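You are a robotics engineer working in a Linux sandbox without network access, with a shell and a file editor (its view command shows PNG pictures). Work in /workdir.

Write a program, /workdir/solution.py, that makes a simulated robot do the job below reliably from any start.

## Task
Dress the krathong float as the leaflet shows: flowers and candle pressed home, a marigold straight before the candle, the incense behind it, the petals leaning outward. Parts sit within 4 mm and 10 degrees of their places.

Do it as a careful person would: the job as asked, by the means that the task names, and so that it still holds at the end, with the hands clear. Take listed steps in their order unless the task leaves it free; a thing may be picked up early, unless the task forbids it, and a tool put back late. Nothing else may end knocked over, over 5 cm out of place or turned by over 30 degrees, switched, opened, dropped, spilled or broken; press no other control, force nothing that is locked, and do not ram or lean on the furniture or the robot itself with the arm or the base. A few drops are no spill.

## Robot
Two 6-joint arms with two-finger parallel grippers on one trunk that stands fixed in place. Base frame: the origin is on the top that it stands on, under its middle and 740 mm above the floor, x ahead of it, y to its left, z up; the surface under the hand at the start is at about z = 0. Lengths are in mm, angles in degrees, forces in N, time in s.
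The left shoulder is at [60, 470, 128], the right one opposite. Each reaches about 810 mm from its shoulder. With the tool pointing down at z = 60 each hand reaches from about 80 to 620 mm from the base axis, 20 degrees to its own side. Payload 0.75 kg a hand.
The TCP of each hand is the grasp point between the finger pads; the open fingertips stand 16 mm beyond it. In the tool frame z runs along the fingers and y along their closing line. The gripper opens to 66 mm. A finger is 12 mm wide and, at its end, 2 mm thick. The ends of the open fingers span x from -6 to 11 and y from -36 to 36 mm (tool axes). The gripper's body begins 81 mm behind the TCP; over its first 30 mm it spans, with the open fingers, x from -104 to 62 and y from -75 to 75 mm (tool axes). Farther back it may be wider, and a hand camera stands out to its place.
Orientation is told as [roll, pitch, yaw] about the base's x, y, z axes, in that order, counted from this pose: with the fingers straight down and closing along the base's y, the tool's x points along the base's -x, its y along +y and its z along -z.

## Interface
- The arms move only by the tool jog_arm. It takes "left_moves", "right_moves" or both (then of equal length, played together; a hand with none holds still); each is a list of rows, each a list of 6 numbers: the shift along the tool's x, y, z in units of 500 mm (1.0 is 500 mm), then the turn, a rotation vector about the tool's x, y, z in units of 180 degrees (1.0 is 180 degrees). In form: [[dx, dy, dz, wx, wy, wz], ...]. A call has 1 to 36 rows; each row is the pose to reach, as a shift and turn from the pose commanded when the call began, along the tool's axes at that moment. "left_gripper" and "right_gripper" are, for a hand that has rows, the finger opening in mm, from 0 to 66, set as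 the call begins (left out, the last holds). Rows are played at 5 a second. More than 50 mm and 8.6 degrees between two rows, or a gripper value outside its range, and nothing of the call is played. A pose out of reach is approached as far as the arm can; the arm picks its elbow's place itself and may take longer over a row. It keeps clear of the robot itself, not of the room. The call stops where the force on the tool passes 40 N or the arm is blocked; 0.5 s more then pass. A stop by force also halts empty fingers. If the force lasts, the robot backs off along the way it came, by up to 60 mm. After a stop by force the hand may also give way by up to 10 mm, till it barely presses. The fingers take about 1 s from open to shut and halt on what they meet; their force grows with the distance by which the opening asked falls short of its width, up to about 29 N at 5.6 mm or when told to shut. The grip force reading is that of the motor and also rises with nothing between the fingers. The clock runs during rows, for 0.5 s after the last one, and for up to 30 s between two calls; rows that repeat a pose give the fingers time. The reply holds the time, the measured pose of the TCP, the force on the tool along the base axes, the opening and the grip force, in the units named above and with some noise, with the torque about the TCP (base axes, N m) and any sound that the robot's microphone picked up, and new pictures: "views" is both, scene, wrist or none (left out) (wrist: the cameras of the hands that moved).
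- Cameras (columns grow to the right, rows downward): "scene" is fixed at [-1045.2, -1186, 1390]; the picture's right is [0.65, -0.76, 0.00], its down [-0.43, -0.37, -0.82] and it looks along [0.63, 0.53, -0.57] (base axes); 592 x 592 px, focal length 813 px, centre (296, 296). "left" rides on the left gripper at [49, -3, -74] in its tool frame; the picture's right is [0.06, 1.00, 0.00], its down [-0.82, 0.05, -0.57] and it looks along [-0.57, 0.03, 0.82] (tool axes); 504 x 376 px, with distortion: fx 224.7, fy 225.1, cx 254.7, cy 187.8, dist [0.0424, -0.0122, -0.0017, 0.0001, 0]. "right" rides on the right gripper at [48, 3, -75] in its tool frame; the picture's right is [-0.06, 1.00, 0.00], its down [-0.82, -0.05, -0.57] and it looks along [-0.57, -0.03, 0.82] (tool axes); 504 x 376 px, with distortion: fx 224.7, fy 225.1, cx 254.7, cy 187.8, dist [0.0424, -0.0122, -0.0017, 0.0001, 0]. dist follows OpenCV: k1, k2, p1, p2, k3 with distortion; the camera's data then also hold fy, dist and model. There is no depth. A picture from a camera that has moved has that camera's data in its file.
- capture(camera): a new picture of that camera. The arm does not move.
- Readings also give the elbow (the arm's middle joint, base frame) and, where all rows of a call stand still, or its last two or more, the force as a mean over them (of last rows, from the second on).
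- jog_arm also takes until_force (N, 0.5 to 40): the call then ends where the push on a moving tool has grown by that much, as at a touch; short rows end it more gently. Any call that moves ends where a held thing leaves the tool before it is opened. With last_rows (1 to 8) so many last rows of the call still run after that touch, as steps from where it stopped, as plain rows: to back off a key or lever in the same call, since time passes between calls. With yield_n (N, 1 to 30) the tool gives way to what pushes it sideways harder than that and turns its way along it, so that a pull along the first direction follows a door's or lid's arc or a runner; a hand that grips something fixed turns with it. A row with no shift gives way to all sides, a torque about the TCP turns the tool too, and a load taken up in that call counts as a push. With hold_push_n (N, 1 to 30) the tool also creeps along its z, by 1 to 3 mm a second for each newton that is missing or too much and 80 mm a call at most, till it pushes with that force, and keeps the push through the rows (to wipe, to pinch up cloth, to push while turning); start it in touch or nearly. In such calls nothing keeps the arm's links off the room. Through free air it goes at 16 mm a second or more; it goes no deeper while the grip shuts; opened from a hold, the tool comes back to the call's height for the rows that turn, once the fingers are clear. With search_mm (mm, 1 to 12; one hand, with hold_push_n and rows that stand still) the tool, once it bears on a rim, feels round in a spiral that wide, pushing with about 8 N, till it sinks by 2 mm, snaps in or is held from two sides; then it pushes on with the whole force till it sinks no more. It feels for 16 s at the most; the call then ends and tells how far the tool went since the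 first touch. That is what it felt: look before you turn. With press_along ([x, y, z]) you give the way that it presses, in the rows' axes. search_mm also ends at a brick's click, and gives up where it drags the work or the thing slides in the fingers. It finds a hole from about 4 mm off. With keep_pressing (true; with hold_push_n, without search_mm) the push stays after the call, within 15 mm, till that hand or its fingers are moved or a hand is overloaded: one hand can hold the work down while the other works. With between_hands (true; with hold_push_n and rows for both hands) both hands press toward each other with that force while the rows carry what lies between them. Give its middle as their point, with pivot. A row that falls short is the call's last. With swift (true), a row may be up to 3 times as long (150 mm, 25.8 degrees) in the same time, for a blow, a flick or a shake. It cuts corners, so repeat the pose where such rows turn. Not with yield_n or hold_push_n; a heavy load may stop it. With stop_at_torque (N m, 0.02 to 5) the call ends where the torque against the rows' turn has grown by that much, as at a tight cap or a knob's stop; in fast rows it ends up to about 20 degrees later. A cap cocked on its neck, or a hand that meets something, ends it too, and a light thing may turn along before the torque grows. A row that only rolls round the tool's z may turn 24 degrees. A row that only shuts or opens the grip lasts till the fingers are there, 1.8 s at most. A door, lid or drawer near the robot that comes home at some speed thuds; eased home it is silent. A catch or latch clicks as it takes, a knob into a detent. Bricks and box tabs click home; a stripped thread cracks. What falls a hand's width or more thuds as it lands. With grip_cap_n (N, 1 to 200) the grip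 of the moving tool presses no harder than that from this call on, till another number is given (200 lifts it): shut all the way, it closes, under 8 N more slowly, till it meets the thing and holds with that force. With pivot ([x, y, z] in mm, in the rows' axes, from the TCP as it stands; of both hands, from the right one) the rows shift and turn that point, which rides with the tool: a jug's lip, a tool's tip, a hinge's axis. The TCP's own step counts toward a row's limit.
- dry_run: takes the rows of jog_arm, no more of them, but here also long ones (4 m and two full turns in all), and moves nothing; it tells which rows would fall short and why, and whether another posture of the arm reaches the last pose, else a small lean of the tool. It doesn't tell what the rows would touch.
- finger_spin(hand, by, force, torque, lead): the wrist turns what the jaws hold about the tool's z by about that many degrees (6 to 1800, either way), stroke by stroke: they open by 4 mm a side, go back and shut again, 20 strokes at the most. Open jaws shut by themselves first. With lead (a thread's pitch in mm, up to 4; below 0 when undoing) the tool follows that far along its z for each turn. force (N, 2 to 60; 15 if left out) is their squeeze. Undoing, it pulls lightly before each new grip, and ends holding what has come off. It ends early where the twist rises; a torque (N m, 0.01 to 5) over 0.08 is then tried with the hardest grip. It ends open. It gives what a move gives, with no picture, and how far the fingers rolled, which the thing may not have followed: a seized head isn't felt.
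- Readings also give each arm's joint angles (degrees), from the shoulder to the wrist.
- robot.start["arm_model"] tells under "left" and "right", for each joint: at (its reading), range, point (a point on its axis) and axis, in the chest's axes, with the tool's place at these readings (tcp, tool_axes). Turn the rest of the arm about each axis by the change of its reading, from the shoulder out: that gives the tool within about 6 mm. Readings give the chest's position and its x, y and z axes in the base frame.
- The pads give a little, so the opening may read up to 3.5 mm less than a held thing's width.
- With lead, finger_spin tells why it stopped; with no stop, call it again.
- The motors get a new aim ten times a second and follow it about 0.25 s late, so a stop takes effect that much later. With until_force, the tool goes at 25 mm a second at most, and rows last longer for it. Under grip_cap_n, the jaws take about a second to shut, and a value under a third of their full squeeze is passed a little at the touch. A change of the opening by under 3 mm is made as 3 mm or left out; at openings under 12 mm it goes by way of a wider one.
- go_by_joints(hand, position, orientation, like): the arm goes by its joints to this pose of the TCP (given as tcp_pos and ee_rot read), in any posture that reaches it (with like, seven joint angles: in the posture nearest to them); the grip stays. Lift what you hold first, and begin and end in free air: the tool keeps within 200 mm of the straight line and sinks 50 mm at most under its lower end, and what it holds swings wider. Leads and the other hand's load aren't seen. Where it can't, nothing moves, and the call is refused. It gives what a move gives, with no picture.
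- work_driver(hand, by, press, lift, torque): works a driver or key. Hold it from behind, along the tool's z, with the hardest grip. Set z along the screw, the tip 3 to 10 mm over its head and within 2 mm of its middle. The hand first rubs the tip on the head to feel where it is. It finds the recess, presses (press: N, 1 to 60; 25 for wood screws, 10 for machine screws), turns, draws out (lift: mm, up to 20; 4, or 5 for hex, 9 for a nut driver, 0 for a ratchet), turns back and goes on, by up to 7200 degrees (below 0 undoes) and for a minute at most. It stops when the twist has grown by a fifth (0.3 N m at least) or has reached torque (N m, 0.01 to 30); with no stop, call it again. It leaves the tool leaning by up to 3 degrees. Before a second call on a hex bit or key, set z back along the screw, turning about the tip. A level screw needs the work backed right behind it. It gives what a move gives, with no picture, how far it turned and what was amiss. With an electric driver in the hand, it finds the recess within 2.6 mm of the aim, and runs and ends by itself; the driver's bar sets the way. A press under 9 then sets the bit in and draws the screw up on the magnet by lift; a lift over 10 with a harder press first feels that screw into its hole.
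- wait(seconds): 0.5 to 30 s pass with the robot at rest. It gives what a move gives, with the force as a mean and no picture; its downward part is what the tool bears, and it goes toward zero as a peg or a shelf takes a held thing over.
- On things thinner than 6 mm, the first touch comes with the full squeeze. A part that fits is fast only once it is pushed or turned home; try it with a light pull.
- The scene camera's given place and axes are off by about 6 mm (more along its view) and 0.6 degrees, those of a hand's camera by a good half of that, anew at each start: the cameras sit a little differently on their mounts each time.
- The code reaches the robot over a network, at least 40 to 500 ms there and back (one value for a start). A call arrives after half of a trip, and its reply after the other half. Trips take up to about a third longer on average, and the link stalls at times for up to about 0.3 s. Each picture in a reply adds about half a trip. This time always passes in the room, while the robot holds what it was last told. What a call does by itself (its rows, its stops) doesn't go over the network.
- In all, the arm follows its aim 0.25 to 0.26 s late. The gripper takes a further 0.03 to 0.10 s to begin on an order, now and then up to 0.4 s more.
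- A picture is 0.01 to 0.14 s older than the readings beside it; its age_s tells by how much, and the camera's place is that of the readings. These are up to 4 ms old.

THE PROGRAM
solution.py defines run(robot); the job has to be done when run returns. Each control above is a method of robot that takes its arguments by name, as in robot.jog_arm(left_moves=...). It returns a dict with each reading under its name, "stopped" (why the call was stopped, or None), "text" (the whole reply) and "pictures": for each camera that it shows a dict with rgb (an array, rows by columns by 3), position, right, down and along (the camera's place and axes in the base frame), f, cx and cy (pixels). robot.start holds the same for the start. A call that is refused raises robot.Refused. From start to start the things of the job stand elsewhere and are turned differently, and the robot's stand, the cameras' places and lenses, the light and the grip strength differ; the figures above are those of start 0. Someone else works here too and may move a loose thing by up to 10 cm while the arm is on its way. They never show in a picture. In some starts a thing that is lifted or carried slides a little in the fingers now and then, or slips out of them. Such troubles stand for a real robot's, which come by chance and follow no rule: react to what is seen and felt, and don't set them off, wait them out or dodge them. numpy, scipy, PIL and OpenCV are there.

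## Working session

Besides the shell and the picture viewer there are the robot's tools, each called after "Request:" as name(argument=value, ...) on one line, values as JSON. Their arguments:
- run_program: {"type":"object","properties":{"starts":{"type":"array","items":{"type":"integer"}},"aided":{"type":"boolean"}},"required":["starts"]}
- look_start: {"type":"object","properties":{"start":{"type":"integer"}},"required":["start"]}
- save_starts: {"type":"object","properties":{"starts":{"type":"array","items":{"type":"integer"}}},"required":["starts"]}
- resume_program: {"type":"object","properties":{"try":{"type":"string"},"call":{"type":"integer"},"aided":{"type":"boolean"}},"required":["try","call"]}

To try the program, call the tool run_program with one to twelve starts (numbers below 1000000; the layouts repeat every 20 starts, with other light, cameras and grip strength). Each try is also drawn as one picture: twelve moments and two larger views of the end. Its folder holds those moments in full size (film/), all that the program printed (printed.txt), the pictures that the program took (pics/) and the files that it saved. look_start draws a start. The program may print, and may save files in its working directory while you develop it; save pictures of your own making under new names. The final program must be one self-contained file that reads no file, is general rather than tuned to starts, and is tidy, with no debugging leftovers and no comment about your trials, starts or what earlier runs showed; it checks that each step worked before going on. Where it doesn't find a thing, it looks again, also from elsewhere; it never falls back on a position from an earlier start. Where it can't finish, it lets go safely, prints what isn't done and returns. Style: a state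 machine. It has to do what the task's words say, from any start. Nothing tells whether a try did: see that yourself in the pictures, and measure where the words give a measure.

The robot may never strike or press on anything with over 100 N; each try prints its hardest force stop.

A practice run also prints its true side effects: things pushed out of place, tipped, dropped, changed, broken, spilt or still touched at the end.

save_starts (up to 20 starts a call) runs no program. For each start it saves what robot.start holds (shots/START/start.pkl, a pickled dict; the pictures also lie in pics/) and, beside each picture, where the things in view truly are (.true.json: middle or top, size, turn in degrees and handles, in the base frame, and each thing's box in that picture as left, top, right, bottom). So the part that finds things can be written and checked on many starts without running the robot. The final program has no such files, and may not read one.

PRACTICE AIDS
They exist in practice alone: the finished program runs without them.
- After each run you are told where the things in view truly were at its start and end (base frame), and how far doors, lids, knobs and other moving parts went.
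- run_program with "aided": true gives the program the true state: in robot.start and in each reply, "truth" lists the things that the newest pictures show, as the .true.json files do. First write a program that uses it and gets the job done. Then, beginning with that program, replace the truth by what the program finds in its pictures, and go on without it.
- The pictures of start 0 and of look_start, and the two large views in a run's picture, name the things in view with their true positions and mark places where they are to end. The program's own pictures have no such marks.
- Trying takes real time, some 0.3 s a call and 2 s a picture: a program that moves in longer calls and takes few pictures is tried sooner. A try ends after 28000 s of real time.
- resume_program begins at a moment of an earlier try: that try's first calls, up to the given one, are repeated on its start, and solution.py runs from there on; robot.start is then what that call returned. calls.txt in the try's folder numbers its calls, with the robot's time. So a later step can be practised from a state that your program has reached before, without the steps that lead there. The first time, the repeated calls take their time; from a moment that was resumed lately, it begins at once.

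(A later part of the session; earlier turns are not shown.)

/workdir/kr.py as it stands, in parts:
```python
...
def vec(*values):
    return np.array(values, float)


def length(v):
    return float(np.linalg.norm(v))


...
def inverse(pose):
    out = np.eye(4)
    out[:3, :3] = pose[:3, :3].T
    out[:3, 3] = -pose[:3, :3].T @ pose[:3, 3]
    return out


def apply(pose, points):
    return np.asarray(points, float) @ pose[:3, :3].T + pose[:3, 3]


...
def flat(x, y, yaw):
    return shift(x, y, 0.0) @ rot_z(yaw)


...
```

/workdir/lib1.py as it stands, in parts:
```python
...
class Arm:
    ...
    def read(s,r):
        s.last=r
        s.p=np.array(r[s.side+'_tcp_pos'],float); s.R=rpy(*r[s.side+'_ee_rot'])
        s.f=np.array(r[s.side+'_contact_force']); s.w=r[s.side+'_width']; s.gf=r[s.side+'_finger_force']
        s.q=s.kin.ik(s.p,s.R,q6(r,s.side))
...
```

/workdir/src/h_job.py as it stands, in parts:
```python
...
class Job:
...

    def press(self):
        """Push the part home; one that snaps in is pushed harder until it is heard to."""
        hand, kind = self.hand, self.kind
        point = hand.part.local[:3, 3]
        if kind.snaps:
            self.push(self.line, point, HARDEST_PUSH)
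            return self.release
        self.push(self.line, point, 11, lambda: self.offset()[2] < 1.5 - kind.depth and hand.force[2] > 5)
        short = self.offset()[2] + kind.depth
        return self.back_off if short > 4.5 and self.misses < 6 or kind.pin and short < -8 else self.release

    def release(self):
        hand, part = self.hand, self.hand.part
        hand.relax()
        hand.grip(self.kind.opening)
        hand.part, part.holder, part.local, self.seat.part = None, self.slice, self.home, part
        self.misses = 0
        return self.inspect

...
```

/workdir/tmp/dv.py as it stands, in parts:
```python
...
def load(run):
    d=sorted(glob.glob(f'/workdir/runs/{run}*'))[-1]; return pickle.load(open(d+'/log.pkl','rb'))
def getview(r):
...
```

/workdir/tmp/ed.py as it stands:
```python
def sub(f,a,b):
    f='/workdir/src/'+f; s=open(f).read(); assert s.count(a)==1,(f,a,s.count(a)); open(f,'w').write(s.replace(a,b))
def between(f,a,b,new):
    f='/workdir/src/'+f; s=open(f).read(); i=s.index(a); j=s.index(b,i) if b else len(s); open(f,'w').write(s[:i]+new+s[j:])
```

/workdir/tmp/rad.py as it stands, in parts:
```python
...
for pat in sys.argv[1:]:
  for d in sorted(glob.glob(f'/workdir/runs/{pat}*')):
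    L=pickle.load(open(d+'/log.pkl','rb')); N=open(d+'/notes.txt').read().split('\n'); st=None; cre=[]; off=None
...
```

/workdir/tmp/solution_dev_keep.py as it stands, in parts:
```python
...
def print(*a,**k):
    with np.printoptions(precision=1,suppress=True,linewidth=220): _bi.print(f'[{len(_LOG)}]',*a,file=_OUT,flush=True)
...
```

```bash
cd /workdir/tmp && python - <<'E'
from ed import *
s=open('/workdir/src/h_job.py').read(); i=s.index('    def press(self)'); print(s[i:s.index('    def release')])
from dv import *
off=[]
for pat in ('051','052'):
  for d in sorted(glob.glob(f'/workdir/runs/{pat}*')):
    L=pickle.load(open(d+'/log.pkl','rb'))
    r=[r for r in L if r.get('truth') and any('slice' in t['name'] for t in r['truth']) and sum('incense' in t['name'] for t in r['truth'])>=2][-1]
    s=[t for t in r['truth'] if 'slice' in t['name']][0]
    S=flat(*s['centre'][:2],s['yaw'])
    for t in r['truth']:
        if 'incense' in t['name']:
            p=apply(inverse(S),t['centre']); off.append(min(length(p[:2]-vec(*q)) for q in ((18,12),(0,19),(-18,12))))
print(np.sort(np.round(off,1))); print([t for t in r['truth'] if 'incense' in t['name']][0])
E
```

```text
    def press(self):
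        """Push the part home; one that snaps in is pushed harder until it is heard to."""
        hand, kind = self.hand, self.kind
        point = hand.part.local[:3, 3]
        if kind.snaps:
            self.push(self.line, point, HARDEST_PUSH)
            return self.release
        self.push(self.line, point, 11, lambda: self.offset()[2] < 1.5 - kind.depth and hand.force[2] > 5)
        short = self.offset()[2] + kind.depth
        return self.back_off if short > 4.5 and self.misses < 6 or kind.pin and short < -8 else self.release


[2.8 3.  3.  3.1 3.2 3.2 3.3 3.3 3.4 3.4 3.4 3.4 3.5 3.5 3.5 3.5 3.5 3.6 3.6 3.6 3.6 3.6 3.6 3.6 3.7 3.7 3.7 3.8 3.8 3.8 3.8 3.8 3.9 3.9 3.9 3.9 3.9 3.9 3.9 4.  4.  4.  4.  4.  4.1 4.1 4.1 4.1 4.2 4.2 4.2 4.2 4.2 4.2
 4.2 4.2 4.2 4.2 4.3 4.3 4.3 4.3 4.4 4.4 4.4 4.4 4.5 4.5 4.5 4.6 4.6 4.7]
{'name': 'incense stick', 'centre': [221.0, 96.0, 84.0], 'size': [5.0, 5.0, 140.0], 'yaw': 110.0, 'tilt': 4, 'foot_top_z': [14.0, 154.0]}
```

```bash
cd /workdir && ls && cat build.py && grep -n "def " src/h_job.py && wc -l src/*.py
```

```text
__pycache__
build.py
devwrap.py
kr.py
lib0.py
lib1.py
pics
runs
shots
solution.py
src
start0
tmp
vis0.py
import sys,glob,re
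# build.py final | dev [extra file]
src=''.join(open(f).read() for f in sorted(glob.glob('/workdir/src/*.py')))
if sys.argv[1]=='final': open('/workdir/solution.py','w').write(re.sub(r'(?m)^ *note\(.*\n','',src).rstrip()+'\n')
else:
    open('/workdir/kr.py','w').write(src+'\ndef note(*a): pass\n')
    extra=open(sys.argv[2]).read() if len(sys.argv)>2 else ''
    open('/workdir/solution.py','w').write(src+'\n'+extra+'\n'+open('/workdir/devwrap.py').read())
14:    def __init__(self, robot):
28:    def run(self):
42:    def report(self):
55:    def use(self, side):
62:    def travel(self, pose, **options):
65:    def look_at(self, target, height, turn=0, lean=5):
69:    def overview(self):
72:    def find(self, thing, views=None):
74:        def places():
84:    def calibrate(self):
108:    def drag(self, thing, way):
129:    def over_seat(self, height):
133:    def mouth(self):
136:    def offset(self):
140:    def backdrop(self, pose):
152:    def sight(self):
164:    def sight_fallen(self, petal, turn, slack):
169:    def push(self, line, point, limit, enough=lambda: False):
180:    def swing_back(self):
190:    def lose(self, part):
198:    def survey(self):
211:    def choose(self):
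228:    def draw_slice(self):
235:    def draw_rack(self):
243:    def pick(self):
289:    def draw_out(self):
304:    def search(self):
331:    def take_up(self):
357:    def offer(self):
367:    def take_over(self):
398:    def carry(self):
411:    def align(self):
426:    def enter(self):
439:    def back_off(self):
461:    def sink(self):
473:    def press(self):
484:    def release(self):
492:    def inspect(self):
516:    def push_down(self):
534:    def recover(self):
555:    def lay_down(self):
566:    def give_up(self):
573:    def finish(self):
577:def run(robot):
   102 src/a_geom.py
   145 src/b_arm.py
   259 src/c_vision.py
   141 src/d_hand.py
   284 src/e_parts.py
   295 src/f_things.py
   278 src/g_plan.py
   578 src/h_job.py
  2082 total
```

```bash
cd /workdir && cat src/h_job.py
```

```text
# ---------------------------------------------------------------- the job

PARKED = {"left": hand_pose(vec(240, 420, 260), -15), "right": hand_pose(vec(240, -410, 260), 15)}
OVERVIEW = {"left": ((330, 330), (330, 60)), "right": ((330, -300), (330, -130), (300, 40))}
OFFER = shift(300, -30, 225) @ rot_z(-105) @ rot_y(-70)     # where a petal passes from hand to hand, tip along x
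AIM_OFF = (0, 0, 0.5, 0.9, 0, 1.2, 1.4, 0, 1.7, 2.0, 0.7, 2.4)      # by how much to aim beside a seat after misses
HARDEST_PUSH = 35               # N
PATIENCE, SETBACK = 90, 8       # the steps that one part may take, and as how many a trouble counts


class Job:
    """The state machine. Each state does one step, checks it and returns the next state."""

    def __init__(self, robot):
        self.robot, self.bench = robot, Bench()
        self.slice = self.bench.slice
        self.hands = {side: Hand(robot, side) for side in ("left", "right")}
        self.hand = self.hands["right"]
        self.kind = self.seat = self.home = self.line = None
        self.misses = self.effort = self.drags = 0
        self.surveyed = []
        self.searched = False       # whether a fallen petal has been looked for since the last sign of one
        self.lost_at = None         # where that sign was
        self.wanted = None          # a part that takes extra steps to get at
        self.edge_grip = None       # the left hand's grip while it holds a petal by the edges
        self.trouble = None         # the last thing that went wrong

    def run(self):
        state = self.survey
        while state and self.effort < PATIENCE + 3 * SETBACK:
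            self.effort += 1
            if self.effort > PATIENCE:
                state = self.give_up
            note('==', state.__name__)
            try:
                state = state()
            except (Trouble, self.robot.Refused, ValueError, IndexError, cv2.error) as trouble:
                note('TROUBLE', trouble, not isinstance(trouble, Trouble) and _tb.format_exc())
                self.effort, self.trouble, state = self.effort + SETBACK, trouble, self.recover
        self.report()

    def report(self):
        for kind in KINDS:
            count = sum(seat.kind == kind and not seat.part for seat in self.slice.seats)
            if count:
                print(f"Not done: {count} x {kind} not set in the slice.")
            count = sum(seat.kind == kind and seat.doubtful for seat in self.slice.seats if seat.part)
            if count:
                print(f"Not sure: {count} x {kind} set, but not found to be home.")
        if self.effort > PATIENCE:
            print(f"Gave up: {self.trouble or 'a part does not go in'}.")

    # Moves and looks that the states share.

    def use(self, side):
        """Make this the working hand, with the other one out of its way."""
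        if self.hand.side != side:
            self.travel(PARKED[self.hand.side])
            self.hand = self.hands[side]
        return self.hand

    def travel(self, pose, **options):
        self.hand.follow(route(self.hand, pose, self.bench.obstacles()), **options)

    def look_at(self, target, height, turn=0, lean=5):
        self.travel(viewpoint(self.hand, target, height, turn, lean, self.bench.obstacles()))
        return self.hand.look()

    def overview(self):
        return [self.look_at(vec(x, y, 20), 250) for x, y in OVERVIEW[self.hand.side]]

    def find(self, thing, views=None):
        """Look for a thing where it was, then wherever an overview suggests."""
        def places():
            if thing.pose is not None:
                yield thing.pose
            yield from thing.candidates(views or self.overview())
        for place in places():
            for height, turn, lean in ((215, 0, 10), (200, -40, 20), (200, 40, 20)):
                if thing.track(self.hand, self.look_at(apply(place, thing.top * UP), height, turn, lean)):
                    return
        raise Trouble(f"the {thing.name} is nowhere to be seen")

    def calibrate(self):
        """Learn the working hand's errors from views of the slice; return an overview."""
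        hand = self.hand
        views = self.overview()
        hand.white = table_colour(views)
        for view in views:
            view.paint(hand.white)
        self.find(self.slice, views)
        sights = []
        for height, turn, lean in ((175, -55, 15), (175, 0, 28), (175, 55, 15), (165, 15, 0),
                                   (150, -30, 25), (150, 30, 25), (150, 0, 12)):
            if len(sights) < 4:
                view = self.look_at(apply(self.slice.pose, SLICE_TOP * UP), height, turn, lean)
                sights += [view] * self.slice.track(hand, view)
        if len(sights) < 2:
            raise Trouble("the slice shows too poorly to go by")
        hand.find_fingers(views + sights)
        hand.calibrate(sights)
        note('offsets', hand.offsets, 'mount', difference(hand.mount, hand.stated_mount)[:3])
        self.find(self.slice)
        for view in views:
            view.pose = hand.model(view.read, hand.offsets) @ hand.mount
        return views

    def drag(self, thing, way):
        """Press the fingertips on a thing and draw it along; tell whether there was room to do that."""
        hand = self.hand
        cost, grip = self.bench.plan_drag(hand, thing, way)
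        note('drag', thing.name, way, 'cost', cost)
        if cost >= BLOCKED:
            return False
        self.travel(raised(thing.pose @ grip, 45), grip=12)
        before = thing.pose
        if not thing.track(hand, hand.look()) or length(difference(thing.pose, before)) > 15:
            raise Trouble(f"the {thing.name} is not where it was")
        hand.go(raised(thing.pose @ grip, -3), 8)
        start = hand.read
        hand.bear([start] * 2, FINGERTIPS, -20 * UP)
        hand.bear(hand.straight(start, shift(way) @ start, 8), FINGERTIPS, 3 * unit(way) - 20 * UP)
        hand.relax()
        thing.pose = shift(way) @ thing.pose
        hand.go(raised(hand.pose, 45))
        self.find(thing)
        return True

    def over_seat(self, height):
        """The hand's pose with the held part's point this high over the mouth of its seat."""
        return raised(self.slice.pose @ self.home @ inverse(self.hand.part.local), self.kind.depth + height)

    def mouth(self):
        return (self.slice.pose @ self.seat.pose)[:3, 3]

    def offset(self):
        """Where the held part's point is, counted from the mouth of its seat."""
        return self.hand.part.pose[:3, 3] - self.mouth()

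    def backdrop(self, pose):
        """From 0 to 1, how plain the slice is behind the held part's point, seen with the hand in this pose."""
        hand = self.hand
        if not self.kind.pin:
            return 1.0
        eye, pin = (pose @ hand.mount)[:3, 3], apply(pose @ hand.part.local, np.outer((-3, 0, 3, 6), UP))
        behind = eye + (pin - eye) * (eye[2] - SLICE_TOP) / (eye[2] - pin[:, 2:])
        like_pin = [seat for seat in self.slice.seats if seat.part or self.kind.name != "incense"]
        holes = apply(self.slice.pose, np.reshape([seat.pose[:3, 3] for seat in like_pin], (-1, 3)))
        return min(ramp(np.linalg.norm(holes[:, None] - behind, axis=2).min(initial=99), 3.5, 6.5),
                   1 - self.bench.obstacles().hidden(eye, behind[1]))

    def sight(self):
        """Find the slice in a new view, and the held part too where its point shows well."""
        hand = self.hand
        view = hand.look()
        if not hand.holds():
            raise Trouble(f"the {self.kind.name} has slipped out")
        if not self.slice.track(hand, view):
            raise Trouble("the slice is not where it was")
        if self.backdrop(hand.pose) > 0.5 and self.offset()[2] > 1.8:
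            hand.part.track_in_hand(view)
        note('off', self.offset(), 'turn', difference(hand.part.pose, self.slice.pose @ self.home)[3:])

    def sight_fallen(self, petal, turn, slack):
        view = self.look_at(apply(petal.pose @ BLADE, 25 * UP), 150, turn)
        petal.rack.track(self.hand, view)
        return petal.locate(view, vec(1, slack, slack, slack, 1.5, 1.5))

    def push(self, line, point, limit, enough=lambda: False):
        """Push down along the vertical through a read pose, ever harder, until it snaps or that is enough."""
        hand, bias = self.hand, np.zeros(6)
        for force in range(7, limit + 1, 4):
            if hand.snapped or enough():
                break
            upright = raised(line, hand.read[2, 3] - line[2, 3])
            bias[3:] += 0.6 * (hand.solve(upright) - hand.solve(hand.read))[3:] * (force > 7)
            hand.bear([upright] * 2, point, -force * UP, bias)
            note('press', force, difference(hand.read, line), hand.force, hand.snapped, hand.part and self.offset()[2])

    def swing_back(self):
        """A stick that stands on the slice swivels in the fingers with every miss; undo that once it has added up."""
        hand, part = self.hand, self.hand.part
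        ahead = unit(hand.pose[:3, 0] * vec(1, 1, 0))
        swing = ahead @ (self.mouth() - (hand.pose @ part.taken)[:3, 3])
        note('swing', float(swing))
        if abs(swing) > 7:
            hand.bear(hand.straight(hand.read, shift(ahead * swing) @ hand.read, 4), part.local[:3, 3], -4 * UP)
            part.local = part.gripped = part.taken

    def lose(self, part):
        """The part that the working hand had is gone."""
        note('LOST', part.pose[:3, 3])
        self.lost_at, self.searched = part.pose[:3, 3] * vec(1, 1, 0), False
        part.holder = self.hand.part = self.edge_grip = None

    # The states.

    def survey(self):
        """Let each hand learn its errors and find the slice and its racks."""
        for side in ("left", "right"):
            if side not in self.surveyed:
                self.use(side)
                views = self.calibrate()
                for rack in self.bench.racks:
                    if rack.parts[0].kind.side == side:
                        self.find(rack, views)
                self.surveyed.append(side)
        self.effort = 0
        return self.choose

    def choose(self):
        """Take up the next kind of part in the leaflet's order."""
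        wanted = {seat.kind for seat in self.slice.seats if not seat.part}
        self.kind = next((kind for kind in KINDS.values() if kind.name in wanted), None)
        if self.kind is None:
            return self.finish
        if self.hand.side != self.kind.side:
            self.use(self.kind.side)
            self.find(self.slice)
            self.drags = 0
        if self.kind.name == "petal" and not self.searched:
            return self.search
        if length((self.slice.pose[:3, 3] - self.hand.shoulder)[:2]) > REACH_LIMITS[self.hand.side]:
            if length(self.bench.station(self.hand) - self.slice.pose[:3, 3]) > 25 + 15 * self.drags:
                return self.draw_slice
        return self.pick

    def draw_slice(self):
        """Bring the slice within easy reach of the working hand."""
        if not self.drag(self.slice, self.bench.station(self.hand) - self.slice.pose[:3, 3]):
            return self.pick
        self.drags += 1
        return self.choose

    def draw_rack(self):
        """Draw a rack a little away from the shoulder, next to which the hand cannot work."""
        rack = self.wanted.rack
        self.find(rack)
        rack.shifted = True
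        self.drag(rack, self.bench.clear_of_shoulder(self.hand, self.wanted))
        return self.pick

    def pick(self):
        """Take the easiest part of the kind out of its rack."""
        hand, kind = self.hand, self.kind
        parts = [part for part in self.bench.parts if part.kind is kind and part.holder in self.bench.racks
                 and part.doubts < 2]
        if not parts:
            if kind.name == "petal":
                return self.search
            raise Trouble(f"there is no {kind.name} in the rack")
        cost, part, grip = self.bench.plan_pick(hand, parts)
        note(kind.name, 'pick cost', round(cost, 2), part.pose[:3, 3], hand.solve(part.pose @ grip), grip[2, 3])
        cramped = length((part.pose[:3, 3] - hand.shoulder)[:2]) < 200 and not part.rack.shifted
        if cramped and (cost >= BLOCKED or len(part.tried) > 1):
            self.wanted = part
            return self.draw_rack
        if cost >= BLOCKED:
            raise Trouble(f"no {kind.name} can be reached")
        self.travel(part.hover(grip), grip=max(kind.opening, WIDE))
        before, view = part.pose, hand.look()
        if not part.holder.track(hand, view):
            note('rack not tracked')
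            self.find(part.holder)
            return self.pick
        note('moved', difference(part.pose, before), 'shown', part.shown(view))
        if length(difference(part.pose, before)) > 12:
            return self.pick
        if part.shown(view) < 0.1:
            note('MISSING')
            part.doubts += 1
            return self.pick
        goal = part.pose @ grip
        part.tried.append(grip)
        if length((part.backed(goal, 55) - hand.pose)[:2, 3]) > 4:
            hand.go(part.backed(goal, (hand.pose - goal)[2, 3] - 12), 10)
        hand.go(part.backed(goal, 10), 10)
        hand.creep(np.zeros(3), goal[:3, 3])
        if length(hand.pose[:3, 3] - goal[:3, 3]) > 5:
            raise Trouble(f"the fingers do not get round the {kind.name}")
        hand.grip(kind.shut, grip_cap_n=kind.squeeze)
        note('width', hand.width, difference(hand.pose, goal))
        if not kind.widths[0] < hand.width < kind.widths[1]:
            part.doubts += 1
            raise Trouble(f"the {kind.name} is not in the fingers")
        hand.part, hand.snapped, self.misses = part.taken_by(hand, grip[:3, 3]), False, 0
        return self.draw_out

    def draw_out(self):
        """Lift the part. A stiff pin that leans outward would wedge and take its light rack along."""
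        hand, part, start = self.hand, self.hand.part, self.hand.pose
        if self.kind.name in ("candle", "incense"):
            mouth = apply(part.pose, self.kind.depth * UP)
            axis = unit(UP + 0.04 * unit(part.rack.pose[:3, 3] - mouth * vec(1, 1, 0)))
            leaning = nudge(start, np.r_[0, 0, 0, np.degrees(np.cross(part.pose[:3, 2], axis))], mouth)
            hand.follow([hand.reading_for(raised(leaning, height)) for height in (1, 4, 9, 14)])
            if part.rack.rise(hand.look(), mouth) > 6:
                hand.go(start, 5)
                hand.part, part.holder, part.local = None, part.rack, part.place
                raise Trouble(f"the {self.kind.name} sticks in its rack")
        hand.go(raised(hand.pose, self.kind.depth + 15 - (hand.pose - start)[2, 3]), 7)
        return self.carry

    def search(self):
        """See whether a petal lies flat, on its rack or on the table."""
        hand, petals = self.hand, [part for part in self.bench.parts if part.kind is self.kind]
        rack, loose = petals[0].rack, [part for part in petals if part.holder is not self.slice]
        views = self.overview()
        if self.lost_at is not None:
            views += [self.look_at(self.lost_at, 250, turn, 0) for turn in (-70, 70)]
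        for turn, lean in ((-60, 5), (0, -10), (60, 5)):
            views.append(self.look_at(apply(rack.pose, RACK_TOP * UP), 220, turn, lean))
            rack.track(hand, views[-1])
        for level in (Level(RACK_TOP), Level(0.0)):
            for place in level.candidates(views):
                if rack.covers(place[:3, 3]) != (level.top > RACK_TOP):
                    continue
                petal = min(loose, key=lambda part: part.claim(views[-3:], place[:3, 3]))
                note('FOUND', place[:2, 3], heading(place[:, 0]), level.top, petals.index(petal))
                before = petal.holder, petal.local
                petal.holder, petal.local, petal.votes = level, level.petal_at(place), 0
                if all(self.sight_fallen(petal, turn, slack) for turn, slack in ((-50, 8), (50, 3))):
                    self.wanted = petal
                    return self.take_up
                petal.holder, petal.local = before
        self.searched = True
        if not any(part.holder is rack and part.doubts < 2 for part in loose):
            raise Trouble("a petal is nowhere to be seen")
        return self.choose

    def take_up(self):
        """A petal that lies flat can only be lifted by its edges."""
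        hand, petal = self.hand, self.wanted
        cost, frame, grip = self.bench.plan_edge_grip(hand, petal)
        note('edge grip', cost, hand.solve(frame @ grip))
        if cost >= BLOCKED:
            raise Trouble("the fallen petal cannot be reached")
        self.travel(raised(frame @ grip, 70), grip=66)
        view = hand.look()
        petal.rack.track(hand, view)
        if not petal.locate(view, vec(1, 4, 4, 4, 1.5, 1.5)):
            raise Trouble("the fallen petal is not where it was")
        frame = self.bench.plan_edge_grip(hand, petal)[1]
        hand.go(raised(frame @ grip, 10), 10)
        hand.creep(np.zeros(3), (frame @ grip)[:3, 3])
        hand.lean_on(np.clip((hand.pose - frame @ grip)[2, 3], 0, 3) + 1.5)
        note('down', difference(hand.pose, frame @ grip), hand.force)
        hand.part, self.edge_grip = petal, grip
        petal.holder, petal.local = hand, inverse(hand.pose) @ petal.pose
        hand.grip(30, grip_cap_n=8)         # far enough for the fingers to follow as the soft petal gives
        note('edge width', hand.width, difference(hand.pose, frame @ grip))
        obstacles = self.bench.obstacles([petal.rack])
        hand.go(max((shift(frame[:3, 0] * along + 45 * UP) @ hand.pose for along in (0, -22, 22)),
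                    key=lambda pose: obstacles.gaps(pose, hand.width, petal).min()), 6)
        return self.offer

    def offer(self):
        """See that the petal is in the left hand, and hold it out, upright, to the right one."""
        giver = self.use("left")
        if giver.width < 35 or not giver.part.locate(giver.look(), vec(2, 3, 3, 4, 2, 8), giver.width):
            self.lose(giver.part)
            return self.choose
        self.travel(OFFER @ self.edge_grip)
        self.hand = self.hands["right"]
        return self.take_over

    def take_over(self):
        """Take the offered petal by its faces; then the left hand lets go and makes room."""
        hand, giver, kind = self.hand, self.hands["left"], self.kind
        petal = copy.copy(giver.part)
        petal.holder, petal.local = Level(0.0), petal.pose
        middle = apply(petal.pose @ BLADE, 25 * UP)
        self.travel(viewpoint(hand, middle, middle[2] + 70, -10, 45, self.bench.obstacles()), grip=50)
        if not petal.locate(hand.look(), vec(12, 12, 12, 5, 5, 5), giver.width):
            raise Trouble("the offered petal does not show")
        for slack in (3.0, 1.5):
            grip = min((grip for _, grip in kind.grips[:2]), key=lambda grip: abs(hand.solve(petal.pose @ grip)[5]))
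            hand.go(petal.backed(petal.pose @ grip, 25 + 10 * slack), 15)
            petal.locate(hand.look(), np.full(6, slack), giver.width)
        grip = min((grip for _, grip in kind.grips[:2]), key=lambda grip: abs(hand.solve(petal.pose @ grip)[5]))
        for _ in range(2):
            hand.go(petal.pose @ grip, 8)
        hand.grip(kind.shut, grip_cap_n=kind.squeeze)
        note('taken over', hand.width, difference(hand.pose, petal.pose @ grip))
        if not kind.widths[0] < hand.width < kind.widths[1]:
            raise Trouble("the offered petal is not in the fingers")
        petal.taken_by(hand, grip[:3, 3])
        hand.part, giver.part, self.edge_grip = giver.part, None, None
        hand.part.holder, hand.part.local, hand.part.gripped = hand, petal.local, petal.local
        hand.part.spread = hand.part.spread + vec(0.2, 2.5, 2.5, 0, 0.2, 0.4)
        hand.snapped, self.misses = False, 0
        giver.grip(66)
        giver.go(giver.pose @ shift(0, 0, -60), 10)
        giver.follow(route(giver, PARKED["left"], self.bench.obstacles()))
        self.find(self.slice)
        return self.carry

    def carry(self):
        """Bring the part over its seat."""
        hand, part = self.hand, self.hand.part
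        cost, self.seat, self.home = self.bench.plan_place(hand, part, part.local,
                                                           self.bench.open_seats(hand, self.kind))
        note('place cost', round(cost, 2), 'seat', self.slice.seats.index(self.seat), hand.solve(self.over_seat(0)))
        if cost >= BLOCKED:
            raise Trouble(f"no seat for the {self.kind.name} can be reached")
        self.travel(max((self.over_seat(height) for height in (32, 38, 26, 45)), key=self.backdrop))
        before = self.slice.pose
        self.sight()
        return self.carry if length(difference(self.slice.pose, before)) > 12 else self.align

    def align(self):
        """Come down on the seat in steps, looking each time."""
        hand, part = self.hand, self.hand.part
        for _ in range(3):
            aim = self.over_seat(16)
            hand.go(aim, 6)
            self.sight()
            if length(difference(self.over_seat(16), aim)) < 4:
                break
        hand.creep(part.local[:3, 3], self.mouth() + 9 * UP)
        if self.offset()[2] > 6.5:
            hand.creep(part.local[:3, 3], self.mouth() + 4.5 * UP)
        self.sight()
        return self.enter

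    def enter(self):
        """Put the point into the mouth, so lightly that a miss does no harm; after misses, aim around it."""
        hand, point = self.hand, self.hand.part.local[:3, 3]
        aim = self.mouth() + apply(rot_z(137 * self.misses), vec(AIM_OFF[self.misses % len(AIM_OFF)], 0, 0))
        hand.creep(point, aim, 3.5)
        for count in range(4):
            note('probe', self.offset(), hand.force)
            if self.offset()[2] < -3.5 or count and hand.force[2] > 4:
                break
            hand.lean_on(2.5)
        note('entered', self.offset(), hand.force)
        return self.sink if self.offset()[2] < -2.8 else self.back_off

    def back_off(self):
        """Lift a part that does not go in. A point that stands on the slice tells how far it reaches."""
        hand, part = self.hand, self.hand.part
        note('BLOCKED')
        height = self.offset()[2]
        part.bumped((np.clip(height, -1.5, 0.5) - height) * (height > -5))
        if self.kind.name == "incense" and height > -5:
            self.swing_back()
        hand.relax()
        hand.go(raised(hand.pose, 26 - min(height, 0)), 6, touching=True)
        self.misses += 1
        part.missed.append(self.home)
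        if self.misses == 7 and self.kind.name == "petal":
            return self.lay_down
        if self.misses % 6 == 0:
            self.find(self.slice)
        if self.misses % 3 == 0:
            return self.carry
        if self.kind.pin:
            self.sight()
        return self.align

    def sink(self):
        """Lower the part to the bottom of its seat; the hand has to follow its aim."""
        hand, kind = self.hand, self.kind
        self.line = hand.read
        for depth in (11, kind.depth + 1) if kind.snaps else (8, 12, kind.depth + 1):
            hand.go(raised(hand.pose, -max(depth + self.offset()[2], 1)), 4, touching=True)
            note('sunk', self.offset()[2], hand.force, hand.width)
            pushed_back = depth < kind.depth and hand.force[2] > 7
            if (pushed_back or self.offset()[2] > -depth / 2) and not hand.snapped:
                return self.back_off
        return self.press

    def press(self):
        """Push the part home; one that snaps in is pushed harder until it is heard to."""
        hand, kind = self.hand, self.kind
        point = hand.part.local[:3, 3]
        if kind.snaps:
            self.push(self.line, point, HARDEST_PUSH)
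            return self.release
        self.push(self.line, point, 11, lambda: self.offset()[2] < 1.5 - kind.depth and hand.force[2] > 5)
        short = self.offset()[2] + kind.depth
        return self.back_off if short > 4.5 and self.misses < 6 or kind.pin and short < -8 else self.release

    def release(self):
        hand, part = self.hand, self.hand.part
        hand.relax()
        hand.grip(self.kind.opening)
        hand.part, part.holder, part.local, self.seat.part = None, self.slice, self.home, part
        self.misses = 0
        return self.inspect

    def inspect(self):
        """Back away and see that the part stands in its seat, if need be from higher up as well."""
        hand, seat, part = self.hand, self.seat, self.seat.part
        gaping = []
        for _ in range(2):
            hand.go(within_reach(hand, part.backed(hand.pose, 45)), 10)
            view = hand.look()
            tracked = self.slice.track(hand, view)
            seat.doubtful = not (tracked and part.stands(view))
            note('after', not seat.doubtful, part.shown(view))
            if not seat.doubtful:
                break
            gaping.append(tracked and part.shown(view) < 0.3 and self.slice.gapes(view, seat))
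        if seat.doubtful and any(gaping):
            seat.part = None
            self.lose(part)
            return self.choose
        if self.kind.snaps and not hand.snapped:
            seat.doubtful = True
            if self.misses < 3:
                return self.push_down
        self.effort, self.trouble = 0, None
        return self.choose

    def push_down(self):
        """Press a part that has not snapped in home from above, with the shut fingertips."""
        hand, part = self.hand, self.seat.part
        cost, grip = self.bench.plan_push(hand, part)
        note('PUSH', cost)
        if cost >= BLOCKED:
            raise Trouble(f"there is no room to press the {self.kind.name} from above")
        self.travel(raised(part.pose @ grip, 25), grip=4)
        self.slice.track(hand, hand.look())
        hand.go(raised(part.pose @ grip, 10), 6)
        hand.creep(FINGERTIPS, apply(part.pose @ grip, FINGERTIPS) - UP)
        self.push(hand.read, FINGERTIPS, HARDEST_PUSH)
        hand.relax()
        hand.go(raised(hand.pose, 10), 10)
        hand.grip(WIDE)
        self.misses += 1
        return self.inspect

    def recover(self):
        """After a trouble: stop pushing, come up and get one's bearings again."""
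        hand = self.hand
        hand.relax()
        if hand.holds() and hand.snapped:
            return self.release
        if hand.part and not hand.holds():
            self.lose(hand.part)
        if not hand.part and self.kind and hand.width < self.kind.opening - 3:
            hand.grip(self.kind.opening)
        if self.edge_grip is not None and not hand.part:
            hand.go(hand.pose @ shift(0, 0, -50), 10, touching=True)
        elif hand.pose[2, 3] < 200:
            hand.go(within_reach(hand, raised(hand.pose, 45)), 10, touching=True)
        if len(self.surveyed) < 2:
            return self.survey
        if self.edge_grip is not None:
            return self.offer
        self.find(self.slice)
        return self.carry if hand.part else self.choose

    def lay_down(self):
        """Lay the held part on a clear spot of the table; a petal can be taken up afresh from there."""
        hand = self.hand
        rest = self.bench.plan_rest(hand)
        self.travel(raised(rest, 40))
        hand.go(rest, 6)
        hand.grip(min(hand.width + 25, 66))
        self.lose(hand.part)
        hand.go(within_reach(hand, raised(rest, 60)), 10)
        return self.choose

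    def give_up(self):
        for hand in self.hands.values():
            if hand.holds():
                self.use(hand.side)
                self.lay_down()
        return self.finish()

    def finish(self):
        self.travel(PARKED[self.hand.side])


def run(robot):
    Job(robot).run()
```

```bash
cd /workdir && cat src/b_arm.py src/d_hand.py && cat tmp/ed.py tmp/sm.py
```

```text
# ---------------------------------------------------------------- the arms

UPPER_ARM, FOREARM, HAND = vec(60.0, 0.0, 300.0), 300.0, 199.7
JOINT_LOW = vec(-170, -98, 24, -165, -100, -168)
JOINT_HIGH = vec(170, 66, 160, 165, 121, 168)
STIFFNESS = np.radians(vec(43, 265, 227, 10.4, 37, 10.4))      # N m per degree
PLAY = vec(0.22, 0.7, 0.45, 0.05, 0.05, 0.35)                  # half the friction band, degrees


class Trouble(Exception):
    """A step did not work out; the text says how."""


class Arm:
    """One arm. Its poses are as the motors read them; see Hand for true ones."""

    def __init__(self, robot, side):
        self.robot, self.side = robot, side
        self.signs = vec(-1, 1, 1, -1, 1, -1) if side == "left" else np.ones(6)
        self.shoulder = robot.start["chest position"] + vec(*robot.start["arm_model"][side]["point"][1])
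        self.take(robot.start)
        self.command = self.read.copy()
        self.snapped = False
        self.sag = np.zeros(6)      # what the aim of each joint has to add for it to get there
        self.load = np.zeros(6)     # where each joint's aim lies in its friction band, -1 to 1
        self.lags = []              # by how much the joints trailed their aims after each step of a creep

    def take(self, reply):
        def reading(name):
            return np.array(reply[f"{self.side}_{name}"], float)
        roll, pitch, yaw = reading("ee_rot")
        self.read = shift(reading("tcp_pos")) @ rot_z(yaw) @ rot_y(pitch) @ rot_x(roll) @ rot_y(180)
        self.joints = reading("joint angles")[[0, 1, 3, 4, 5, 6]] * self.signs
        self.force = reading("contact_force")
        self.width = float(reading("width"))
        self.reply = reply

    def frames(self, q):
        waist = shift(self.shoulder) @ rot_z(q[0])
        upper = waist @ rot_y(q[1])
        elbow = upper @ shift(UPPER_ARM) @ rot_y(q[2])
        roll = elbow @ shift(0, 0, FOREARM) @ rot_z(q[3])
        wrist = roll @ rot_y(q[4])
        return waist, upper, elbow, roll, wrist, wrist @ shift(0, 0, HAND) @ rot_z(q[5])

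    def forward(self, q):
        return self.frames(q)[-1]

    def solve(self, pose):
        """Joint angles for a pose, elbow up; the arm stretches toward one that is too far."""
        wrist = pose[:3, 3] - HAND * pose[:3, 2] - self.shoulder
        upper, offset = length(UPPER_ARM), np.arctan2(UPPER_ARM[0], UPPER_ARM[2])
        bend = np.arccos(np.clip((wrist @ wrist - upper ** 2 - FOREARM ** 2) / (2 * upper * FOREARM), -1, 1))
        lift = np.arctan2(length(wrist[:2]), wrist[2]) - np.arctan2(FOREARM * np.sin(bend),
                                                                    upper + FOREARM * np.cos(bend))
        q = [heading(wrist), np.degrees(lift - offset), np.degrees(bend + offset)]
        m = (rot_y(-q[1] - q[2]) @ rot_z(-q[0]) @ pose)[:3, :3]
        return np.r_[q, np.degrees([np.arctan2(m[1, 2], m[0, 2]), np.arccos(np.clip(m[2, 2], -1, 1)),
                                    np.arctan2(m[2, 1], -m[2, 0])])]

    def margin(self, pose):
        """Degrees by which the pose stays inside the joints' useful ranges."""
        q = self.solve(pose)
        return float(min((q - JOINT_LOW).min(), (JOINT_HIGH - q).min(), q[4] - 15.0))

    def send(self, poses, grip=None, **options):
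        """Play commanded poses as rows and keep track of the command and the joints' friction."""
        before, aim_before, self.lags = self.joints, self.solve(self.command), []
        steps = [inverse(self.command) @ pose for pose in poses]
        options[f"{self.side}_moves"] = [np.r_[s[:3, 3] / 500, rotvec_of(s) / 180].tolist() for s in steps]
        if grip is not None:
            options[f"{self.side}_gripper"] = float(grip)
        self.take(self.robot.jog_arm(**options))
        self.snapped |= "snap" in self.reply["text"]
        if self.reply["stopped"] or "out of reach" in self.reply["text"]:
            self.command, self.load = self.read.copy(), np.zeros(6)
            raise Trouble(f"the {self.side} arm stopped: {self.reply['stopped'] or 'out of reach'}")
        self.command = poses[-1]
        slip = self.solve(self.command) - aim_before - (self.joints - before)
        self.load = np.clip(self.load + slip / PLAY, -1, 1)

    def play(self, aims, **options):
        """Command these joint angles in turn, in rows and calls of a size that the robot takes."""
        poses, last = [], self.command
        for goal in map(self.forward, aims):
            change = difference(goal, last)
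            count = int(max(length(change[:3]) / 48, length(change[3:]) / 8.4)) + 1
            poses += [nudge(last, change * k / count) for k in range(1, count + 1)]
            last = goal
        while poses:
            count = 1
            while count < min(len(poses), 36) and length(difference(poses[count], self.command)[3:]) < 165:
                count += 1
            self.send(poses[:count], **options)
            poses = poses[count:]

    def follow(self, path, touching=False, **options):
        """Pass through read poses, with each joint's aim led across its friction band."""
        q, load, aims = self.solve(self.read), self.load, []
        if not touching:
            self.sag = self.solve(self.command) - q - load * PLAY
        load = load * (np.abs([self.solve(pose) - q for pose in path]).max(axis=0) > 0.01)
        for pose in path:
            step = self.solve(pose) - q
            q, load = q + step, np.where(np.abs(step) > 0.05, np.sign(step), load)
            aims.append(q + self.sag + load * PLAY)
        self.play(aims, **options)
        self.load = load

    def bear(self, path, point, force, bias=0.0):
        """Pass through read poses while a point of the tool pushes with this force."""
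        aims = []
        for pose in path:
            q = self.solve(pose)
            torques = [np.cross(apply(pose, point) - frame[:3, 3], force) @ frame[:3, axis] / 1000
                       for frame, axis in zip(self.frames(q), (2, 1, 1, 2, 1, 2))]
            aims.append(q + self.sag + torques / STIFFNESS + np.sign(torques) * PLAY * (0, 1, 0, 0, 0, 0) + bias)
        self.play(aims)
        self.load = np.zeros(6)

    def lean_on(self, depth):
        """Aim the shoulder lower by about this much, to tell a joint that sticks from a touch."""
        reach = length((self.read[:3, 3] - self.shoulder)[:2])
        self.play([self.solve(self.command) + vec(0, np.degrees(depth / reach), 0, 0, 0, 0)] * 2)

    def relax(self):
        """Stop pushing and stay in place."""
        self.bear([self.read] * 2, np.zeros(3), np.zeros(3))

    def grip(self, opening, **options):
        self.send([self.command] * 2, grip=opening, **options)

    def straight(self, start, goal, step):
        """Poses on a straight line; the hand turns the way that its joints allow."""
        q0, q1 = self.solve(start), self.solve(goal)
        turn = max(length(difference(goal, start)[3:]), abs(q1[5] - q0[5] - q1[0] + q0[0]))
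        count = int(max(length(goal[:3, 3] - start[:3, 3]) / step, turn / 7.0)) + 1
        path = []
        for t in np.arange(1, count + 1) / count:
            pose = nudge(start, difference(goal, start) * t) if turn < 20 else self.forward(q0 + (q1 - q0) * t)
            pose[:3, 3] = start[:3, 3] * (1 - t) + goal[:3, 3] * t
            path.append(pose)
        return path


# ---------------------------------------------------------------- the hands

FINGERTIPS = vec(2, 0, 16)
FINGER_EDGE = np.array([[-5.4, -1.0], [-2.6, 15.2], [7.6, 15.2], [20.4, -22.0]])     # tool x, z
FINGER = np.array([[2 + x * half, y, z] for z, half, thick in ((16, 5.5, 2), (-30, 19.5, 17))
                   for x in (-1, 1) for y in (0, thick)])
JOINT_ERROR = vec(0.8, 0.8, 3.0, 2.0, 4.0)          # usual offsets of joints 2 to 6, degrees


def camera_pose(picture):
    pose = shift(picture["position"])
    pose[:3, :3] = Rotation.from_matrix(np.transpose([picture[k] for k in ("right", "down", "along")])).as_matrix()
    return pose


def table_colour(views):
    """The commonest colour on the work area."""
    area = np.array([[x, y, 0.0] for x in range(120, 480, 8) for y in range(-420, 420, 8)])
    colours = np.vstack([sample(v.raw, p[v.shows(p) & (p[:, 1] < v.centre[1])])
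                         for v in views for p in [v.project(area)]]) + 1.0
    logs = np.log(colours)
    marks = np.c_[logs[:, 1] / 0.25, (logs[:, [0, 2]] - logs[:, 1:2]) / 0.04]
    plain = marks[::7][np.abs(marks[::7, 1:]).max(axis=1) < 9]
    votes = [(np.abs(marks - mark).max(axis=1) < 1).sum() for mark in plain]
    return np.median(colours[np.abs(marks - plain[np.argmax(votes)]).max(axis=1) < 1.5], axis=0)


class Hand(Arm):
    """An arm with its camera. It learns from pictures where its fingers truly are."""

    def __init__(self, robot, side):
        super().__init__(robot, side)
        self.mount = self.stated_mount = inverse(self.read) @ camera_pose(robot.start["pictures"][side])
        self.white = np.full(3, 160.0)
        self.offsets = np.zeros(6)      # true joint angles less the read ones
        self.model_doubt = vec(10.0, 4.0)       # of the height and the tilt
        self.trim = np.zeros(6)         # what the last picture added to the model
        self.trimmed_at = None
        self.part = None                # what it holds

    def model(self, read, offsets):
        q = self.solve(read)
        return self.forward(q + offsets) @ inverse(self.forward(q)) @ read

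    def true(self, read):
        return nudge(self.model(read, self.offsets), self.trim)

    def reading_for(self, pose):
        return self.model(nudge(pose, -self.trim), -self.offsets)

    @property
    def pose(self):
        return self.true(self.read)

    def go(self, pose, step=25.0, **options):
        """Straight to a true pose."""
        self.follow(self.straight(self.read, self.reading_for(pose), step), **options)

    def creep(self, point, goal, beyond=0.0):
        """Lower a point of the tool to a place nearly below it, or through that place and beyond.

        Only the shoulder and the wrist move, since the other joints stick too much for small steps.
        The shoulder's motion shakes the wrist free, so that it trails its aim by its sag alone.
        """
        q, aim, lags = self.solve(self.read), self.solve(self.command), self.lags

        def miss(change):
            pose = self.forward(q + vec(0, change[0], 0, change[1], change[2], 0))
            return (apply(self.true(pose), point) - goal) * vec(1, 1, 0.2)
        drop, roll, pitch = least_squares(miss, vec(0.1, 0, 0), bounds=([0, -5, -4], [5, 5, 4])).x
        drop += np.degrees(beyond / length((goal - self.shoulder)[:2]))
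        if lags:
            lags = lags + [aim - q]
            aim[3:5] = (q + np.mean(lags, axis=0))[3:5]
        else:
            aim += (vec(0, 1, 0, 0, 0, 0) - self.load) * PLAY
        steps = int(drop / 0.4) + 2
        self.play([aim + vec(0, drop * k / steps, 0, roll, pitch, 0) for k in range(steps + 1)])
        self.load, self.lags = vec(0, 1, 0, 0, 0, 0), lags or [self.solve(self.command) - self.solve(self.read)]
        note('creep', vec(drop, roll, pitch), 'left over', goal - beyond * UP - apply(self.pose, point))

    def holds(self):
        return self.part is not None and self.width > self.part.kind.widths[0]

    def look(self):
        """A view from where the hand is now."""
        picture = self.robot.capture(camera=self.side)["pictures"][self.side]
        self.read, kept = camera_pose(picture) @ inverse(self.stated_mount), 0.0
        if self.trimmed_at is not None:
            moved = difference(self.read, self.trimmed_at)
            kept = np.exp(-length(moved[:3]) / 250 - length(moved[3:]) / 60)
        self.trim, self.trimmed_at = self.trim * kept, self.read if kept else None
        view = View(picture, self.pose @ self.mount, self.white)
        view.read, view.doubt = self.read, self.model_doubt * np.sqrt(1.02 - kept ** 2)
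        view.cover = [apply(self.pose, (FINGER + vec(0, self.width / 2, 0)) * vec(1, side, 1)) for side in (-1, 1)]
        if self.part:
            view.cover += [apply(self.part.pose, body) for body in (self.part.kind.body, self.part.kind.stem)]
        note(view)
        return view

    def level(self, view, pose):
        """Take the height and tilt at which a flat thing appears as the hand's own error."""
        tcp = self.pose[:3, 3]
        tilt = np.r_[np.zeros(3), np.degrees(np.cross(pose[:3, 2], UP))]
        pose = nudge(pose, tilt, tcp)
        self.trim, self.trimmed_at = self.trim + tilt - np.r_[0, 0, pose[2, 3], 0, 0, 0], self.read
        moved = self.pose @ self.mount @ inverse(view.pose)
        view.pose, view.cover = moved @ view.pose, [apply(moved, body) for body in view.cover]
        return flat(pose[0, 3], pose[1, 3], heading(pose[:, 0]))

    def find_fingers(self, views):
        """Find the camera's place on the hand from the outline of the open fingertips."""
        view = copy.copy(views[0])
        view.pose, view.raw = self.mount, np.max([v.raw for v in views], axis=0)
        view.paint(self.white)

        def match(pose, reach):
            rows = []
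            for side in (-0.5, 0.5):
                edge = np.insert(FINGER_EDGE, 1, side * self.width, axis=1)
                points, normals = silhouette(view, apply(pose, edge), 2.0)
                tip = apply(inverse(pose), points)[:, 2] > 0
                rows.append(trace(view, points[tip], normals[tip], "black", reach))
            return np.vstack(rows)
        fit = Fit(view, np.eye(4), match, vec(6, 3, 6, 0.1, 0.1, 0.2), (20, 10, 4, 2), shift(self.mount[:3, 3]))
        if fit.count < 40:
            raise Trouble("the fingertips do not show clearly")
        self.mount = inverse(fit.pose) @ self.mount

    def calibrate(self, views):
        """Find the joint offsets that put the table level and at zero in all these levelled views."""
        def errors(offsets):
            found = []
            for view in views:
                error = self.model(view.read, np.r_[0, offsets]) @ self.mount @ inverse(view.pose)
                found += [apply(error, view.pose[:3, 3])[2] - view.pose[2, 3], *np.degrees(error[:2, 2]) / 0.3]
            return np.r_[found, offsets / JOINT_ERROR]
        self.offsets = np.r_[0, least_squares(errors, self.offsets[1:]).x]
        self.model_doubt, self.trim, self.trimmed_at = vec(2.0, 0.7), np.zeros(6), None


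def sub(f,a,b):
    f='/workdir/src/'+f; s=open(f).read(); assert s.count(a)==1,(f,a,s.count(a)); open(f,'w').write(s.replace(a,b))
def between(f,a,b,new):
    f='/workdir/src/'+f; s=open(f).read(); i=s.index(a); j=s.index(b,i) if b else len(s); open(f,'w').write(s[:i]+new+s[j:])
import sys,glob,re
for run in sys.argv[1:]:
  for d in sorted(glob.glob(f'/workdir/runs/{run}*')):
    out=[]; cur=dict(k='',t='')
    out.append(cur); last=''
    for l in open(d+'/notes.txt'):
        n=l.split(']')[0][1:]; m=re.match(r'\[(\d+)\] (\w+) pick cost',l)
        if m:
            k=m[2][0].upper()
            if cur.get('done',1): cur=dict(k=k,t='',done=0,b=0); out.append(cur)
            else: cur['t']+='r'
        if 'BLOCKED' in l: cur['t']+='b'
        if 'not tracked' in l: cur['t']+=f'(nt@{n})'
        if '] press' in l and 'True' in l and int(l.split()[2])>27: cur['t']+=l.split()[2]
        if '== release' in l: cur['done']=1
        if '] after False' in l: cur['t']+=f'(af@{n})'
        if 'PUSH' in l: cur['t']+='p'
        if 'TROUBLE' in l: cur['t']+=f' !{n}:'+l.split('TROUBLE')[1].strip().replace('the ','')[:46]
        for w in ('LOST','MISSING','GIVEUP','Traceback','FOUND','Not done','Not sure','drag petal','drag flower','drag stick'):
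            if w in l: cur['t']+=f' {w}@{n}'
    print(d.split('/')[-1],n,' '.join(c['k']+c['t'] for c in out)[:700])
```

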